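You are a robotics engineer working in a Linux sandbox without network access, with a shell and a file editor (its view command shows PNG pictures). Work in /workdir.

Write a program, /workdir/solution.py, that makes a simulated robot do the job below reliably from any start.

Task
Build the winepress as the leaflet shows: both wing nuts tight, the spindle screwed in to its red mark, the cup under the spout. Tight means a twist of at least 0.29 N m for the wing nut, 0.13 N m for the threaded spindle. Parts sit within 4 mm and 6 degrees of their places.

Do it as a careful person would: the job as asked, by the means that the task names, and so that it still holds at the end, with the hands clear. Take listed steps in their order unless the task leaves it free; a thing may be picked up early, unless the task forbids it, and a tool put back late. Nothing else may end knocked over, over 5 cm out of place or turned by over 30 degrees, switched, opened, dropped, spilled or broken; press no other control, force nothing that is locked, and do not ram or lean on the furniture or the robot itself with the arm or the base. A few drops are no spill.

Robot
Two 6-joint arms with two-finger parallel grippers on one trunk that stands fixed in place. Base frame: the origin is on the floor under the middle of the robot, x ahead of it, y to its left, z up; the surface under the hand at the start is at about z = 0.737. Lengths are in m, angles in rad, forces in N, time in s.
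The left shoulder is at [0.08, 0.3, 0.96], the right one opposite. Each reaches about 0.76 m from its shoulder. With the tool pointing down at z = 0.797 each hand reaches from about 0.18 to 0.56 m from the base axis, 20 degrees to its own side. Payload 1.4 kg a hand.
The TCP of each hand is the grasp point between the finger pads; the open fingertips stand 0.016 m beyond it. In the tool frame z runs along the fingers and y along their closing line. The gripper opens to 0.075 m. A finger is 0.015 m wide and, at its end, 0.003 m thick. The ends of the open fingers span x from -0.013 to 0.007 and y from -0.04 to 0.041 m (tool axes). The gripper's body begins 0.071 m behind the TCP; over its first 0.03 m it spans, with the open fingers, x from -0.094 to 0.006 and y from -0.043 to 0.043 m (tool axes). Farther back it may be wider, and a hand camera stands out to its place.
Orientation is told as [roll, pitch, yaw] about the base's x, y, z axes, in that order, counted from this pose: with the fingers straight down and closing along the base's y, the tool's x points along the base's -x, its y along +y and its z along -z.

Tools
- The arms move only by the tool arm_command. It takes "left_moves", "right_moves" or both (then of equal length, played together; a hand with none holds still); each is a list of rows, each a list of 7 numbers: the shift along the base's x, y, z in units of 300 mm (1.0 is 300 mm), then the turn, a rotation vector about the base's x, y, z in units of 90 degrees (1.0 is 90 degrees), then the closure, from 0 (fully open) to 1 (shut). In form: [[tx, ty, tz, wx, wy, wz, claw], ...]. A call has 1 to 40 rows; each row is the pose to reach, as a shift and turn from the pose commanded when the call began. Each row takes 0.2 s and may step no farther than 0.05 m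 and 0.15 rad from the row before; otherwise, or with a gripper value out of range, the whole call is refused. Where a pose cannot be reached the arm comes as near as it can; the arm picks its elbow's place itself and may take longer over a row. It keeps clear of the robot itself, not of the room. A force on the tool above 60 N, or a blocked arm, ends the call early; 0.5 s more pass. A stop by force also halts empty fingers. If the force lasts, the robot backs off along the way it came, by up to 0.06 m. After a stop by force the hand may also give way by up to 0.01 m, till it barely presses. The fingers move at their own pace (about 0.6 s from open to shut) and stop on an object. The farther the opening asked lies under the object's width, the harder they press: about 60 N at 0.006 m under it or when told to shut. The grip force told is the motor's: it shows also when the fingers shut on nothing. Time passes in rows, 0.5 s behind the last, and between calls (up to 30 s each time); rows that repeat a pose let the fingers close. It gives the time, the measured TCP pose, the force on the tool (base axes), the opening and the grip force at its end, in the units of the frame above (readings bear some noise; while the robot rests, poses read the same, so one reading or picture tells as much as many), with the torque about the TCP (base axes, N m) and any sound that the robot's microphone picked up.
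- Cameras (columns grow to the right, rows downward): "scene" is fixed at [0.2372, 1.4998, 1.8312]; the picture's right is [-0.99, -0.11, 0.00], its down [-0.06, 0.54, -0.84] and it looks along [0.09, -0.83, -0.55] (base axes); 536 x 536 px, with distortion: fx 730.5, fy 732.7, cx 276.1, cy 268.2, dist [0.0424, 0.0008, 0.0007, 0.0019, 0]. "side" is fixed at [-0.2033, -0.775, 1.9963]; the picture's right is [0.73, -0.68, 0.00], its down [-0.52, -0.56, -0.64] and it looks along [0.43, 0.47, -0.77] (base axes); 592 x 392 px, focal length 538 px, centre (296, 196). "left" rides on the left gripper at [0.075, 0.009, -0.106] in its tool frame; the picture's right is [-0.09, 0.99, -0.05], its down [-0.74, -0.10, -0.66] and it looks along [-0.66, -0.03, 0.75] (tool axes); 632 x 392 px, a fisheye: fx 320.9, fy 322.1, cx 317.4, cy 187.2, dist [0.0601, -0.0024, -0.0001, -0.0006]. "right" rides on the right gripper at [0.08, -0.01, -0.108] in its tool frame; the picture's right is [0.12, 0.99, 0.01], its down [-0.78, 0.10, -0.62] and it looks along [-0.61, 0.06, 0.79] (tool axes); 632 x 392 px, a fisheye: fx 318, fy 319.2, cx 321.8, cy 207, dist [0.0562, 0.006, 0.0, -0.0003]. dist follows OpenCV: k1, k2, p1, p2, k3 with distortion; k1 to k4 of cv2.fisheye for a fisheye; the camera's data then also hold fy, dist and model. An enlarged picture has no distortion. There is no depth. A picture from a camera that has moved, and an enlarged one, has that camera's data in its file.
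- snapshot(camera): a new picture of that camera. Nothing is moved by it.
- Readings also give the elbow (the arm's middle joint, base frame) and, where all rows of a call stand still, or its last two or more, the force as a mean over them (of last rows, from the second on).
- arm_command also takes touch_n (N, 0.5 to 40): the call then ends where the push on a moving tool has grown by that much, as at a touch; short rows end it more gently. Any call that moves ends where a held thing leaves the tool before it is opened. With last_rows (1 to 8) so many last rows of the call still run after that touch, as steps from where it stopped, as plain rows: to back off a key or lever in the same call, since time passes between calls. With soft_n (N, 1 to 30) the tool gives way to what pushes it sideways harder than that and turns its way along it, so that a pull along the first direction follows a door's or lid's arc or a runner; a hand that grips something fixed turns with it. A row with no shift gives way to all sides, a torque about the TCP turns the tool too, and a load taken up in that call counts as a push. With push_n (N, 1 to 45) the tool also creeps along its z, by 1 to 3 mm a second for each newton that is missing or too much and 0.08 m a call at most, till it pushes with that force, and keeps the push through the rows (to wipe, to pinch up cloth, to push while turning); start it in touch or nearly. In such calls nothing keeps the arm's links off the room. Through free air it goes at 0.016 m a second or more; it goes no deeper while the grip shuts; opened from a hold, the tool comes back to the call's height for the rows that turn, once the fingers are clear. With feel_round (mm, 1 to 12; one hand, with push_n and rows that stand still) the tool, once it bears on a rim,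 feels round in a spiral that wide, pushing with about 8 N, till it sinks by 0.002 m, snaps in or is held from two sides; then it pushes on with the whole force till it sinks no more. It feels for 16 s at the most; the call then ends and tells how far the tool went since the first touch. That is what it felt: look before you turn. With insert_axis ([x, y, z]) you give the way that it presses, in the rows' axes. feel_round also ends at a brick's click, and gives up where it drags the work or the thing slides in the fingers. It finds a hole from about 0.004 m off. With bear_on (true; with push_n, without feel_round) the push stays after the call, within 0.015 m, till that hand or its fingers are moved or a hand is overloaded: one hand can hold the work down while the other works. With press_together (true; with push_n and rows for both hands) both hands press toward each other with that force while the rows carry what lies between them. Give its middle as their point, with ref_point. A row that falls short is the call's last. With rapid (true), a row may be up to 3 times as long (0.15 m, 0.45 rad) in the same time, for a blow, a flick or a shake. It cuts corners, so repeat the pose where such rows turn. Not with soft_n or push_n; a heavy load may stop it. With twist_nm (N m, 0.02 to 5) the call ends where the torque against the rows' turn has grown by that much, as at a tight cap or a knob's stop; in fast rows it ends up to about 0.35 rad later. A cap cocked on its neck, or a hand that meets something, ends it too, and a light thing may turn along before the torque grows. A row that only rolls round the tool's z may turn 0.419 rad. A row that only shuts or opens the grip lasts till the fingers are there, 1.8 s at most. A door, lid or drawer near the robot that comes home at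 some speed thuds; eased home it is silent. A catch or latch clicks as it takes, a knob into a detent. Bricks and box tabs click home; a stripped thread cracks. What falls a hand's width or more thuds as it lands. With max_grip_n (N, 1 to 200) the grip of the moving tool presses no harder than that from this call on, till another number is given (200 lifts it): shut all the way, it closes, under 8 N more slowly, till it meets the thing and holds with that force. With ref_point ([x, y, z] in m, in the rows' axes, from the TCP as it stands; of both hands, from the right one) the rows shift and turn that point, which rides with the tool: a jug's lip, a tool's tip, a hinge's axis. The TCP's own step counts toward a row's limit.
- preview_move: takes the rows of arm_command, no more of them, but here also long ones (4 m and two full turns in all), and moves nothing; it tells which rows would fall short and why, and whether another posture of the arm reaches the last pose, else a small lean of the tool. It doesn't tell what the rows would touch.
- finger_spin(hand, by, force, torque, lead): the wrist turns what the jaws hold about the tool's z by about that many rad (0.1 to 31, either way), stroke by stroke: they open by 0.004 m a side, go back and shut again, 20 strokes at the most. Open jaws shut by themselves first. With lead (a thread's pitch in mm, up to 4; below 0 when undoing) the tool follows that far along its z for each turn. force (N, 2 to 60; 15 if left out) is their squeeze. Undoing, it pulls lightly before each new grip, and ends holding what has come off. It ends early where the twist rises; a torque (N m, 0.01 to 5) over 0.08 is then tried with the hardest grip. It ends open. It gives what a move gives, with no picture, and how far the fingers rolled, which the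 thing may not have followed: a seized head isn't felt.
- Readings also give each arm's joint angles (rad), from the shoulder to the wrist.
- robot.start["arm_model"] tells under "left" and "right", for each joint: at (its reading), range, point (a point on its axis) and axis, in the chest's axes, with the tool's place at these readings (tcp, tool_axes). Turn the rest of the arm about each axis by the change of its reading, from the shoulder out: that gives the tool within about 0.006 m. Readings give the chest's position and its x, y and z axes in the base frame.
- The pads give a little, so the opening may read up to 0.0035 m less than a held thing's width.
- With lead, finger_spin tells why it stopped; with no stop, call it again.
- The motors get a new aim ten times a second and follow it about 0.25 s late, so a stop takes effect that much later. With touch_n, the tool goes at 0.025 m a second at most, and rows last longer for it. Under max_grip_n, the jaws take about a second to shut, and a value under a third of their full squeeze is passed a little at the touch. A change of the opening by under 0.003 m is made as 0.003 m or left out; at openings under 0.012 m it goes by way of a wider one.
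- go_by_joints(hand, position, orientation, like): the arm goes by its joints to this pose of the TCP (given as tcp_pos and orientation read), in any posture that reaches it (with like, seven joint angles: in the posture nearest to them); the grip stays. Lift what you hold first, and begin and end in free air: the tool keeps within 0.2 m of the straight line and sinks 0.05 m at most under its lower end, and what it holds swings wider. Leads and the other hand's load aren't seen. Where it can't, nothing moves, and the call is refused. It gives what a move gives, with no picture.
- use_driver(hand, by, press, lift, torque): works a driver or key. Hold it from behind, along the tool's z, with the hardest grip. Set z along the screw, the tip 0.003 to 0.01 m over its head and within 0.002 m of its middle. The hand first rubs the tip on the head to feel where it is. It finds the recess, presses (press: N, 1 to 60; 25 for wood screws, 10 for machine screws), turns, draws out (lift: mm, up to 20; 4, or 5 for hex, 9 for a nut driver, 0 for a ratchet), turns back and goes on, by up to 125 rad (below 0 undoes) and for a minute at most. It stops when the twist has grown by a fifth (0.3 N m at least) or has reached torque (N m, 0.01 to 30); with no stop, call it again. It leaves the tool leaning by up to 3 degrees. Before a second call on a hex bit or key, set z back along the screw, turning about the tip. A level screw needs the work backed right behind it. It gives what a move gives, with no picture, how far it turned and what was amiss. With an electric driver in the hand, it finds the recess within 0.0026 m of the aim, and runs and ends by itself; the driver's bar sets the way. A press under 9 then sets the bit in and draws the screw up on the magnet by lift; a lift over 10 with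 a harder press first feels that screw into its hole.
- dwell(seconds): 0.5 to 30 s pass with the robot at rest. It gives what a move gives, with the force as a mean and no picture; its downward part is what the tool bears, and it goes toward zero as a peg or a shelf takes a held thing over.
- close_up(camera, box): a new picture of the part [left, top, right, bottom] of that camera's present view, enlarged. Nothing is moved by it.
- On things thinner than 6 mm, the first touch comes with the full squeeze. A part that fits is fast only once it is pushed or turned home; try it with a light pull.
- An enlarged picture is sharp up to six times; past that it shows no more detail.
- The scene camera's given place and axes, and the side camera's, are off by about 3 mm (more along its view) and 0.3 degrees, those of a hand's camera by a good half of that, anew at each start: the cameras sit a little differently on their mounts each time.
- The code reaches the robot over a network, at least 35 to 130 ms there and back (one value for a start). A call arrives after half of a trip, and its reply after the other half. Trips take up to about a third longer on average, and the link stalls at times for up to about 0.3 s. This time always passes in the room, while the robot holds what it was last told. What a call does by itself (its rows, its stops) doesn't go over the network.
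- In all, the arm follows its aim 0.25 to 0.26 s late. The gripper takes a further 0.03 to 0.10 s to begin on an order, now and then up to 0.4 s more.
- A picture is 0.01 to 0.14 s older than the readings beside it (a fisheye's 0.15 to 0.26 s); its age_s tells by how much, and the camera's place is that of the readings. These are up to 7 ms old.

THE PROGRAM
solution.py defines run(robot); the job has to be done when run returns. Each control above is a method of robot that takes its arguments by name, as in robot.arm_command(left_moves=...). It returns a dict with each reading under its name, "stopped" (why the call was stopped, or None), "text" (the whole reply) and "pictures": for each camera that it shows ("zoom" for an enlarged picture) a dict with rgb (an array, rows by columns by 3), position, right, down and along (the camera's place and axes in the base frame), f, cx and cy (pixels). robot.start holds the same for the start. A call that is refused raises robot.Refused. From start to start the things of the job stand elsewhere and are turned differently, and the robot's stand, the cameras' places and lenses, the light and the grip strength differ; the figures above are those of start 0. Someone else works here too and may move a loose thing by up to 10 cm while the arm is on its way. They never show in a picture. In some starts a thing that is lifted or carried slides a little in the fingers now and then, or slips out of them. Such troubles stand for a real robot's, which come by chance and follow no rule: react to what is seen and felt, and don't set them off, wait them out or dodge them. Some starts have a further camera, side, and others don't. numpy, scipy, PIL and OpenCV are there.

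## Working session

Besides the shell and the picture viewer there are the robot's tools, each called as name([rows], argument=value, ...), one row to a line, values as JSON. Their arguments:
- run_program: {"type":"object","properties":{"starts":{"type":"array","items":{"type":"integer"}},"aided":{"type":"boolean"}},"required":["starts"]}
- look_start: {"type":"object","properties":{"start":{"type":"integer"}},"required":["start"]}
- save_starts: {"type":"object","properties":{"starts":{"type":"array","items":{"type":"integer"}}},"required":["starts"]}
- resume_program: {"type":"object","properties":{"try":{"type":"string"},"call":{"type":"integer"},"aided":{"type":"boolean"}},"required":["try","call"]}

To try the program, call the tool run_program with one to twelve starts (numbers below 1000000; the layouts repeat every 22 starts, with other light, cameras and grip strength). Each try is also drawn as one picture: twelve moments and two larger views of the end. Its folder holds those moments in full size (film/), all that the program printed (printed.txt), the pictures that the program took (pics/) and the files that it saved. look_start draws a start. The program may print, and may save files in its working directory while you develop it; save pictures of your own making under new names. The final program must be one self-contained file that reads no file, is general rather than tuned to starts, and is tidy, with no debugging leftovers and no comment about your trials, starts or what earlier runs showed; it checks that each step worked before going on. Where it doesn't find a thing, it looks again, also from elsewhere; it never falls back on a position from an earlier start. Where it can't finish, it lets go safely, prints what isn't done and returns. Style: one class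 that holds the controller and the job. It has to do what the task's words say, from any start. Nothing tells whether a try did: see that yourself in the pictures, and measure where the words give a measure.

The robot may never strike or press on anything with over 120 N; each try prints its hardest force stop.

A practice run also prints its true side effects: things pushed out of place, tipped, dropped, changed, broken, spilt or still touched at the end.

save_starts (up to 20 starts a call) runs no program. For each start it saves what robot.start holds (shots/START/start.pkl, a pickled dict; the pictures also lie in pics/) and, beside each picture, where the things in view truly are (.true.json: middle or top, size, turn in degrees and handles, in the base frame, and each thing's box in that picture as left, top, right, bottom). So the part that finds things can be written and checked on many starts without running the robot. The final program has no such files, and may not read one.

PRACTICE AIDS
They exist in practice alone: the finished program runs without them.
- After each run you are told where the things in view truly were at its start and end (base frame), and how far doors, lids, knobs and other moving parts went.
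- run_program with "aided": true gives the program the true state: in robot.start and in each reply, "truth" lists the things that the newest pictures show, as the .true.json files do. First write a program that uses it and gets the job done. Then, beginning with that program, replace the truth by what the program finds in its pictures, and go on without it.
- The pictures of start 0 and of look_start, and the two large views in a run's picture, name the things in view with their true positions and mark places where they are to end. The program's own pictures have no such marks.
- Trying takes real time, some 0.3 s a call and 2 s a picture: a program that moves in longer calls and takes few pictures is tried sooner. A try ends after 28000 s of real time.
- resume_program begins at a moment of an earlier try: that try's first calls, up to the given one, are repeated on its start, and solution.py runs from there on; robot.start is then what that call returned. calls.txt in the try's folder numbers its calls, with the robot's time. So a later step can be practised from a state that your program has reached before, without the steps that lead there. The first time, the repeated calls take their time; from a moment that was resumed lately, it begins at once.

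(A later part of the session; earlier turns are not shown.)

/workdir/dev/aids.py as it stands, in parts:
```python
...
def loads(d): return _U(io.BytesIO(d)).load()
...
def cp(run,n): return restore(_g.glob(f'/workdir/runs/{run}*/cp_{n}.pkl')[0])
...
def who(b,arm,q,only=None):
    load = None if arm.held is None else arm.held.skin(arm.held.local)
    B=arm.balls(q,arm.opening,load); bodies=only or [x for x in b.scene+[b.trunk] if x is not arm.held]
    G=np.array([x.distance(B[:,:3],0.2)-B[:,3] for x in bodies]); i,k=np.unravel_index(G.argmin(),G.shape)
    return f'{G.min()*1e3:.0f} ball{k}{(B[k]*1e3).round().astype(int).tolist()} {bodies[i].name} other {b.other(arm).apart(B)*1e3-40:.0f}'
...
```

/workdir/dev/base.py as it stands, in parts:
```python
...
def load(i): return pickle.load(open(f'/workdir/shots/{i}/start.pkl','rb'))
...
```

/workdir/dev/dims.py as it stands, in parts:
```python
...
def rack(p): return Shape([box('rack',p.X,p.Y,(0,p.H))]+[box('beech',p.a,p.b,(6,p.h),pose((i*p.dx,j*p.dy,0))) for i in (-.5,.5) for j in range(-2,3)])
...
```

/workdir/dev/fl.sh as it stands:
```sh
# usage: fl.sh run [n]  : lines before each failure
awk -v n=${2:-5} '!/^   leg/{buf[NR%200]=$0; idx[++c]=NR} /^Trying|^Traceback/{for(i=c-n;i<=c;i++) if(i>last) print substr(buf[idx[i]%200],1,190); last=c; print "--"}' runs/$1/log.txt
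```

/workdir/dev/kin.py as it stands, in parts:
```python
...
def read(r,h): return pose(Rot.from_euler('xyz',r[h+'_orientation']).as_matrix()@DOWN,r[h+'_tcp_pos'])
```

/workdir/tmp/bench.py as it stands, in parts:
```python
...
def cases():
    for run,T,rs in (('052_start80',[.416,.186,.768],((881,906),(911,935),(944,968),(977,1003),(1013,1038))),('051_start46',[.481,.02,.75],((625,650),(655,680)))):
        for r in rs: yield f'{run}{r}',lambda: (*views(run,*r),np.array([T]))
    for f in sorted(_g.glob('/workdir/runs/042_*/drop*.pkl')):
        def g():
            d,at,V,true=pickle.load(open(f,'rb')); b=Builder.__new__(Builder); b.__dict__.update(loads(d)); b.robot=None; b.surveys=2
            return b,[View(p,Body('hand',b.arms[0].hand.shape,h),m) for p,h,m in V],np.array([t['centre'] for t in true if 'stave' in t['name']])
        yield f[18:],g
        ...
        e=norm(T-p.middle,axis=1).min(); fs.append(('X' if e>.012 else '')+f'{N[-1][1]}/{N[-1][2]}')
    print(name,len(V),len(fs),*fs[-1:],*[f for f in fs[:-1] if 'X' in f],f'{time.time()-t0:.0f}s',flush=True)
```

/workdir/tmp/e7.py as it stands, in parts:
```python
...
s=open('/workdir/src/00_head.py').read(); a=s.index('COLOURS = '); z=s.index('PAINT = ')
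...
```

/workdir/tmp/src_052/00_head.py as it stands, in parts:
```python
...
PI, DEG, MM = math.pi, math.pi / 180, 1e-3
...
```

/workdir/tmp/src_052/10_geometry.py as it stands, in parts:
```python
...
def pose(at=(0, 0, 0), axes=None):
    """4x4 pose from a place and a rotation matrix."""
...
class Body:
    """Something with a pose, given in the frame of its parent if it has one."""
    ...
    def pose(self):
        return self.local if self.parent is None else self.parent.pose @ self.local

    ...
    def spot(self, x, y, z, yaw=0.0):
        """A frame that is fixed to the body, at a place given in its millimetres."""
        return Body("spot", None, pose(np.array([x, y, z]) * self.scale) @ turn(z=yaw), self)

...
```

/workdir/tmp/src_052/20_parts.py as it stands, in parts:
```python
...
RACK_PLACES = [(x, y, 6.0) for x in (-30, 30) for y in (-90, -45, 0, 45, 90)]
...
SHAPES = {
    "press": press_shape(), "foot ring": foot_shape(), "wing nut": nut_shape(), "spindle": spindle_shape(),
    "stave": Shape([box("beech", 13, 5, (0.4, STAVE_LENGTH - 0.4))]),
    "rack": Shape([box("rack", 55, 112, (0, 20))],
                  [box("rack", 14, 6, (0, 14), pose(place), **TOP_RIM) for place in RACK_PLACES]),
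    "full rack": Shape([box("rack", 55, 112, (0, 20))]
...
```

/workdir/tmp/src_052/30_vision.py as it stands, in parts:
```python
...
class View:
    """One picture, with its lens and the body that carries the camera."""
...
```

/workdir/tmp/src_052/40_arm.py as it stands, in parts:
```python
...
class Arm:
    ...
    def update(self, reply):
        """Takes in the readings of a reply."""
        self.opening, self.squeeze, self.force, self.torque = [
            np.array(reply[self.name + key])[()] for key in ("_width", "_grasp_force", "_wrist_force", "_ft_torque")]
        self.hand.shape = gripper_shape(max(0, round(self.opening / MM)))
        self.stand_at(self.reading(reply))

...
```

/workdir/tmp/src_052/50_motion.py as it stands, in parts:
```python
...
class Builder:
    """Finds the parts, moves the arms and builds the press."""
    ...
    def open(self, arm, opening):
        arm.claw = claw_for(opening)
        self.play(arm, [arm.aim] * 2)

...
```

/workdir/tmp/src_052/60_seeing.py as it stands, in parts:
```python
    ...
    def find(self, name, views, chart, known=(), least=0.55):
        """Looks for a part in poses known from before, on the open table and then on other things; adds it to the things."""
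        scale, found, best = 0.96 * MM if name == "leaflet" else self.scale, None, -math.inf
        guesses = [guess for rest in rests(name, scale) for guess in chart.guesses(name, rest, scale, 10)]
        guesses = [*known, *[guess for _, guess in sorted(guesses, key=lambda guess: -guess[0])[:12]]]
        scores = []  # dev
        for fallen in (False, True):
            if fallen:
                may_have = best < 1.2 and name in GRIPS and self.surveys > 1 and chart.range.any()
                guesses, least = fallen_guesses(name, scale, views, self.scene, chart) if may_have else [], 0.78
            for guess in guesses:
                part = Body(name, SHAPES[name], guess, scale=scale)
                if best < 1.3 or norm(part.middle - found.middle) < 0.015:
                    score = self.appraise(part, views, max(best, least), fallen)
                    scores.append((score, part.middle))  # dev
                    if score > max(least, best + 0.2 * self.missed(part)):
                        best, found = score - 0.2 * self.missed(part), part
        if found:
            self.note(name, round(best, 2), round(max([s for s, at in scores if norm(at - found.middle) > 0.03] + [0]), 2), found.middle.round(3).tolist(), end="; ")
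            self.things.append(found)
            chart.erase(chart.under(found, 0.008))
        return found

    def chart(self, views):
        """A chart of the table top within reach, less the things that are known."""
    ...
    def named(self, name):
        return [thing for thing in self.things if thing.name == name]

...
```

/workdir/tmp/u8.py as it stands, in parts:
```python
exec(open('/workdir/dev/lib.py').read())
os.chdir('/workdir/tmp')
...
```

```bash
cd /workdir; sed -i 's/may_have = best < 1.2 /may_have = best < 1.08 /' src/60_seeing.py; cat > tmp/bench2.py <<'E'
exec(open('/workdir/dev/lib.py').read())
N=[]; Builder.note=lambda s,*a,**k: N.append(a)
for f in sorted(_g.glob('/workdir/runs/042_*/drop*.pkl'))[int(sys.argv[1])::2]:
    d,at,V,true=pickle.load(open(f,'rb')); b=Builder.__new__(Builder); b.__dict__.update(loads(d)); b.robot=None; b.surveys=2; b.misses=[]
    V=[View(p,Body('hand',b.arms[0].hand.shape,h),m) for p,h,m in V]
    T=np.array([t['centre'] for t in true if 'stave' in t['name']]); rack=b.named('rack')[0]; b.things=[t for t in b.things if t.name!='stave']; F=[]
    for t in T:
        S=[Body('stave',SHAPES['stave'],rack.spot(*x).pose,scale=b.scale) for x in RACK_PLACES]; s=min(S,key=lambda s:norm(s.middle-t))
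        if norm(s.middle-t)<.009: b.things.append(s)
        elif t[2]>.7 and norm((t-at)[:2])<.2: F.append(t)
    fs=[]; t0=time.time(); ch=b.chart(V); ch.range&=norm((ch.places-at)[...,:2],axis=-1)<0.22
    for _ in F:
        p=b.find('stave',V,ch,[],0.8)
        if not p: fs.append('none'); break
        e=norm(T-p.middle,axis=1).min(); fs.append(('X' if e>.012 else '')+f'{N[-1][1]}@{(p.middle-b.table.at)[2]*1e3:.0f}')
    print(f[18:],[round((t[2]-b.table.at[2])*1e3) for t in F],*fs,f'{time.time()-t0:.0f}s',flush=True)
E
timeout 500 bash tmp/both.sh tmp/bench2.py 0 1 | cut -c1-150 | head -30
```

```text
start0/drop1.pkl [35, 43] 1.05@33 X1.01@32 20s
start13/drop1.pkl [32] 1.33@25 9s
start13/drop5.pkl [32, 12, 12] 1.59@5 1.34@26 none 21s
start2/drop5.pkl [66, 10, 32, 10] 1.47@5 1.35@5 1.32@27 X0.91@35 19s
start2/drop7.pkl [10, 32, 21, 24, 10] 1.47@5 1.32@5 X1.1@39 1.4@27 1.32@17 24s
start7/drop2.pkl [58, 9] 1.36@5 none 13s
start7/drop6.pkl [30, 47, 9, 9, 9] 1.55@5 1.45@5 1.23@5 X1.23@13 X1.3@13 16s
start0/drop7.pkl [35, 6, 43, 6, 27] 1.42@5 1.33@25 1.24@33 X0.83@36 0.81@33 40s
start13/drop2.pkl [32, 12] 1.63@5 X0.93@45 12s
start13/drop7.pkl [32, 12, 12] 1.42@5 1.51@5 1.15@25 11s
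start2/drop6.pkl [10, 32, 32, 10] 1.5@5 1.36@5 X1.14@39 X1.11@39 5s
start7/drop0.pkl [58] 0.98@51 11s
start7/drop5.pkl [58, 9, 9] 1.47@5 1.27@5 1.07@56 17s
start7/drop7.pkl [30, 9, 9, 9] 1.47@5 1.51@5 1.47@5 1.15@13 9s
```

```bash
cd /workdir; bash dev/fl.sh 052_start57 6 | cut -c1-170 | head -50; bash dev/fl.sh 052_start67 7 | cut -c1-200 | head -30;  grep -B8 -A1 "^Trying" runs/052_start67/log.txt | head -11 | cut -c1-200
```

```text
no press at [0.51 0.12 0.74] 0
no press at [ 0.59 -0.19  0.74] 0
no press at [0.51 0.03 0.74] 0
no press at [0.51 0.13 0.74] 0
no press at [0.51 0.16 0.74] 0
no press at [ 0.58 -0.18  0.74] 0
Trying to find the parts: the press was not found.
--
  look468 l[0.7 -0.3 0.4|0.1 0.1 0.1] stav[0.5 -0.1 -1.0|-0.3 -0.4 0.1] 56/55
seek [-0.5 -0.6 -8.1|-0.3 -0.1 -0.3] [ 2.1 -2.4 -0.2]
  look471 l[-0.8 1.0 -0.7|-0.1 -0.2 0.0] stav[-0.5 -0.0 1.0|0.0 0.6 0.1] 54/55
seat [0.1 -0.1 -0.2|-0.1 0.1 0.0]
  look476 l[0.6 -1.1 0.8|0.2 0.1 0.1] stav[-0.8 1.2 3.1|-0.6 -0.9 3.4] 54/55
seat [-0.0 0.8 3.1|-0.7 -1.1 -0.0]
Trying to set stave 8: the stave does not sit in its place.
--
  look715 r[-0.1 -0.3 0.9|0.1 -0.1 0.1] beam[0.2 0.2 1.9|0.0 -0.1 0.1] 64/64
seat [-0.9 1.1 1.9|0.4 0.1 0.1]
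## set the beam real 1577: call 715 t=999.2
wing nut 1.21 0 [0.314, -0.227, 0.741]; plan wing nut 1.4 right 90 64 0; -;
  look722 r[1.7 -0.3 -0.2|0.0 0.3 -0.4] wing[0.4 -0.1 0.9|0.0 -0.5 -0.1] 75/72
  look724 r[-0.6 0.3 -0.2|-0.0 -0.1 0.4] wing[-1.0 0.0 -0.3|-0.0 -0.0 -0.0] 69/66
Trying to tighten the left wing nut: the right hand meets something.
--
## FAIL: call 725 t=1020.3
67 57 66 57 55 64 58 56 56 59 54 67 65 61 56 block 1.58 0 [0.356, -0.443, 0.752]; wing nut 1.38 1.18 [0.314, -0.228, 0.741]; wing nut 1.18 0.64 [0.362, -0.348, 0.742]; sp
wing nut 1.27 0 [0.315, -0.227, 0.741]; plan wing nut 1.6 right 90 72 0; -;
  look758 r[1.1 -0.6 -0.0|0.1 0.2 -0.4] wing[0.6 -0.2 1.8|0.0 0.3 0.0] 66/65
  look760 r[0.6 1.7 -0.8|-0.4 0.2 0.1] wing[-1.6 0.2 -1.5|0.1 -1.1 -0.2] 69/66
Trying to tighten the left wing nut: the right hand meets something.
--
  look514 r[0.7 0.1 1.1|-0.0 0.0 -0.1] stav[0.4 -0.2 0.4|0.1 0.3 0.0] 64/59
seat [-0.4 -0.0 0.4|-0.1 0.1 0.0]
## set stave 10 real 970: call 514 t=669.1
71 67 69 60 62 60 65 65 62 64 63 66 top ring 1.58 0 [0.685, 0.223, 0.748]; beam 1.45 0 [0.445, -0.161, 0.753]; plate 1.51 0 [0.71, 0.4, 0.77]; block 1.66 0 [0.376, -0.393, 0.759]; wing nut 1
plan top ring 1.5 left 90 48 1.5; -;
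  look543 l[2.3 -0.7 -0.2|0.0 0.1 -0.4] top [-94.5 -24.6 -0.1|0.1 0.0 1.6] 7/37 9/38 73/65
  [544 stopped in row 8 (left hand): the force on the tool passed its limit at 70 N (the readings are from after the stop); =m]
Trying to set the top ring: the left arm was stopped on its way.
--
closed 16.0 27.2 [2.0 0.8 -5.7|0.2 -0.0 0.2]
in hand [1.2 0.5 -5.2|-0.0 -0.0 0.2]
  look1127 r[-0.1 0.1 0.5|0.0 -0.0 0.0] 58/58
wing nut 1.42 0 [0.435, -0.166, 0.748]; plan wing nut 2.1 right 90 72 0; -;
  look1140 r[0.8 -0.9 -0.4|0.1 0.3 -0.1] wing[-1.8 -0.1 0.6|0.1 5.4 0.8] 75/67
  look1142 r[0.4 1.5 -0.6|-0.3 0.1 -0.2] wing[0.2 0.0 -0.1|0.0 0.4 0.1] 68/67
closed 33.6 43.6 [-3.3 2.5 -5.1|-0.5 -0.8 2.8]
Trying to tighten the right wing nut: the wing nut is not properly between the fingers.
--
   leg [2.24 2.41 2.39]
   leg [ 0.95  0.53 -0.08]
   leg [ 0.06 -1.38 -3.11]
71 67 69 60 62 60 65 65 62 64 63 66 top ring 1.58 0 [0.685, 0.223, 0.748]; beam 1.45 0 [0.445, -0.161, 0.753]; plate 1.51 0 [0.71, 0.4, 0.77]; block 1.66 0 [0.376, -0.393, 0.759]; wing nut 1.56 0 [0.4
plan top ring 1.5 left 90 48 1.5; -;
   leg [ 0.85 -0.73  3.24]
  look543 l[2.3 -0.7 -0.2|0.0 0.1 -0.4] top [-94.5 -24.6 -0.1|0.1 0.0 1.6] 7/37 9/38 73/65
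  [544 stopped in row 8 (left hand): the force on the tool passed its limit at 70 N (the readings are from after the stop); =m]
Trying to set the top ring: the left arm was stopped on its way.
## FAIL: call 544 t=739.5
--
```

```bash
cd /workdir
cat > tmp/u10.py <<'E'
exec(open('/workdir/dev/lib.py').read())
for n in (725,761):
    b=cp('052_start57',n); a=b.arms[1]; print(a.lag/MM,a.force,a.joints,(a.aim-a.joints)*1e3,a.droop*1e3,who(b,a,a.joints),who(b,a,a.aim,[b.table]),who(b,a,a.joints,[b.table]),who(b,a,a.joints,[b.trunk]),a.hand.pose[:3,2],sep='\n')
E
python3 tmp/u10.py; sed -n '723,727p' runs/052_start57/calls.txt | cut -c1-200; sed -n 15,140p src/40_arm.py
```

```text
[ 2.65  0.32 -2.77]
[ -7.5 -13.4  17.1]
[-0.25  0.58  2.48  0.18 -0.57  1.55]
[  7.48   4.71   5.75 -35.17   6.39   6.87]
[  6.5    5.05   2.32 -18.59  13.66   6.1 ]
3 ball0[339, -243, 739, 2] table other 295
1 ball0[342, -242, 737, 2] table other 294
3 ball0[339, -243, 739, 2] table other 295
53 ball79[242, -331, 761, 11] trunk other 295
[ 0.12  0.55 -0.83]
[ 1.41  0.34 -3.41]
[-10.3 -17.3  25.1]
[-0.18  0.51  2.46  0.25 -0.43  1.63]
[  8.37   6.21   6.37 -30.58  10.52   1.98]
[  2.46  10.72   3.18 -22.61   6.33   4.6 ]
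4 ball0[341, -242, 740, 2] table other 498
1 ball0[343, -242, 737, 2] table other 497
4 ball0[341, -242, 740, 2] table other 498
58 ball79[247, -328, 778, 11] trunk other 498
[ 0.08  0.44 -0.9 ]
723 1018.4 s arm_command
724 1018.5 s snapshot
725 1020.3 s arm_command
726 1025.0 s arm_command
727 1029.3 s arm_command

def camera_pose(picture):
    axes = np.c_[picture["right"], picture["down"], picture["along"]]
    return pose(picture["position"], Rotation.from_matrix(axes).as_matrix())


class Arm:
    """Kinematics of an arm, and a running estimate of how its true hand differs from the readings.

    Joint angles are (swing, shoulder, elbow, wrist pitch, wrist yaw, roll) as read, signed alike for both arms.
    The errors are the joints' backlash (6), their offsets (6), their sag (3), a shift of the whole arm (3) and
    the shift and turn of the camera on its bracket (6)."""

    LEAD, UPPER, FORE, CRANK, WRIST = 0.02, 0.264, 0.2523, 0.2402, 0.074
    TOOL = np.array([0.044, 0.0, 0.1662])
    HOME = np.array([0.0, 0.47, 1.615, 1.057, 0.0, 0.0])  # here the offsets leave the TCP's place true
    PLAY = np.array([0.0022, 0.0022, 0.0015, 0.004, 0.006, 0.006])
    FRICTION = np.array([0.001, 0.004, 0.0015, 0.011, 0.007, 0.009])  # how far each joint trails its command
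    DROOPS = np.array([[-20, -50, -40, -80, -35, -35], [20, 45, 110, 35, 35, 35]]) / 1000  # how far each may rest off it

    def __init__(self, name, start):
        self.name, self.side = name, 1 if name == "left" else -1
        model = start["arm_model"][name]
        self.base = np.array(start["chest position"]) + [*model["point"][0][:2], model["point"][1][2]]
        self.limits = np.delete(np.array(model["range"]), 2, 0) - np.array([0, 0, 0, 0, PI / 2, 0])[:, None]
        self.limits[0], self.limits[2, 0], self.limits[4] = (-1.9, 1.9), self.CRANK + 0.12, (-1.35, 1.35)
        self.home = self.forward(self.HOME)
        self.home_motion = self.home[:3, :3] @ self.motions(self.HOME)[:3]
        self.errors = np.r_[np.zeros(12), 0.0015, 0.004, 0.015, np.zeros(9)]
        self.doubt = np.diag(np.r_[self.PLAY, 0.007, 0.004, 0.018, 0.06, 0.025, 0.045, 0.003, 0.004, 0.01,
                                   0.001, 0.001, 0.002, [0.001] * 3, [0.003] * 3] ** 2)
        self.hand = Body("hand", gripper_shape(75))
        self.held = self.grip = self.lay = None  # the part in the hand, how it is held and how it lay before
        self.joints = self.inverse(self.reading(start))
        self.lead, self.claw = np.zeros(6), 0.0
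        self.anchor()
        self.mount = inv(self.reading(start)) @ camera_pose(start["pictures"][name])
        self.camera = View(start["pictures"][name], self.hand, self.mount)
        self.update(start)

    def reading(self, reply):
        axes = Rotation.from_euler("xyz", reply[self.name + "_orientation"]).as_matrix() @ TOOL_DOWN
        return pose(reply[self.name + "_tcp_pos"], axes)

    def links(self, joints):
        """Shoulder, elbow, pitch joint and wrist centre; the wrist's axes; the tool's pose."""
        swing, shoulder, elbow, pitch, yaw, roll = joints
        out = np.array([math.cos(swing), math.sin(swing), 0])
        points = [self.base + self.LEAD * out]
        for length, angle in ((self.UPPER, shoulder), (self.FORE, shoulder + elbow - self.CRANK),
                              (self.WRIST, shoulder + elbow + pitch)):
            points.append(points[-1] + length * (math.sin(angle) * out + math.cos(angle) * UP))
        wrist = rot(swing * UP) @ rot([0, shoulder + elbow + pitch, 0])
        axes = wrist @ rot([yaw, 0, 0]) @ rot(roll * UP)
        return points, wrist, pose(points[-1] + axes @ self.TOOL, axes)

    def forward(self, joints):
        """The tool's pose as it is read."""
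        return self.links(joints)[2]

    def inverse(self, tool):
        """Joint angles for a tool pose as it is read, whatever the limits; if it is too far, the elbow bends back."""
        centre = tool[:3, 3] - tool[:3, :3] @ self.TOOL - self.base
        swing = heading(centre)
        axes = rot(-swing * UP) @ tool[:3, :3]
        lean = math.atan2(axes[0, 2], axes[2, 2]) % (2 * PI)
        out = norm(centre[:2]) - self.LEAD - self.WRIST * math.sin(lean)
        high = centre[2] - self.WRIST * math.cos(lean)
        cosine = (out ** 2 + high ** 2 - self.UPPER ** 2 - self.FORE ** 2) / (2 * self.UPPER * self.FORE)
        bend = math.acos(max(-1.0, cosine)) if cosine < 1 else 1 - cosine
        shoulder = math.atan2(out, high) - math.atan2(self.FORE * math.sin(bend), self.UPPER + self.FORE * math.cos(bend))
        return np.array([swing, shoulder, bend + self.CRANK, lean - shoulder - bend - self.CRANK,
                         -math.asin(max(-1.0, min(1.0, axes[1, 2]))), math.atan2(axes[1, 0], axes[1, 1])])

    def slack(self, joints):
        """How far the joints are from their limits; negative if the pose is out of reach."""
        both = np.array([joints, joints + self.errors[6:12]])
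        bend = both[:, 2].min() - self.CRANK
        return min((both - self.limits[:, 0]).min(), (self.limits[:, 1] - both).min(), 0.7 * (bend * abs(bend) - 0.04))

    def levers(self, joints):
        """How much of its greatest load shoulder, elbow and wrist pitch each bear."""
        angles = np.cumsum(joints[1:4]) - [0, self.CRANK, 0]
        lengths = [self.UPPER, self.FORE, self.WRIST + 0.04 * math.cos(joints[4])]
        return np.cumsum((lengths * np.sin(angles))[::-1])[::-1] / [0.4, 0.3, 0.11]

    def joint_errors(self, joints):
        return self.errors[:6] + self.errors[6:12] + np.r_[0, self.errors[12:15] * self.levers(joints), 0, 0]

    def place(self, joints):
        """Where the hand truly is at these joint angles."""
        return shifted(self.forward(joints + self.joint_errors(joints)), self.shift) @ self.bracket

    def solve(self, true_pose):
        """The joint angles at which the hand truly is at this pose."""
        joints = self.inverse(shifted(true_pose @ inv(self.bracket), -self.shift))
        return joints - self.joint_errors(joints - self.errors[6:12])

    def commands(self, route):
        """The poses to command, a row each, so that the soft and sticky joints follow a route of joint angles."""
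        poses = [self.command]
        for joints in route:
            self.lead, self.aim = np.clip(self.lead + 5 * (joints - self.aim), -self.FRICTION, self.FRICTION), joints
            poses += line(poses[-1], self.forward(np.clip(joints + self.lead - self.droop, *self.limits.T)), 0.048)
        return poses[1:]

    def anchor(self):
        """Works out anew, from where the arm stands and its usual droop, which pose is commanded."""
        self.aim, self.droop = self.joints, np.array([0, -0.005, 0.018, -0.018, 0, 0])
        self.command = self.forward(self.aim + self.lead - self.droop)

    def trim(self, share):
        """Puts a share of the way that the joints are off their aim down to their droop."""
        miss = np.clip(share * (self.joints - self.aim), *(self.DROOPS - self.droop))
        self.droop, self.aim = self.droop + miss, self.aim + miss

    @property
    def grips(self):
        """Whether something keeps the jaws from closing as far as they are told."""
        return self.opening > (1 - self.claw) * FULL_OPENING + 0.003

    @property
    def lag(self):
        """From where the hand is to where it is meant to be."""
        return (self.forward(self.aim) - self.read)[:3, 3]
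```

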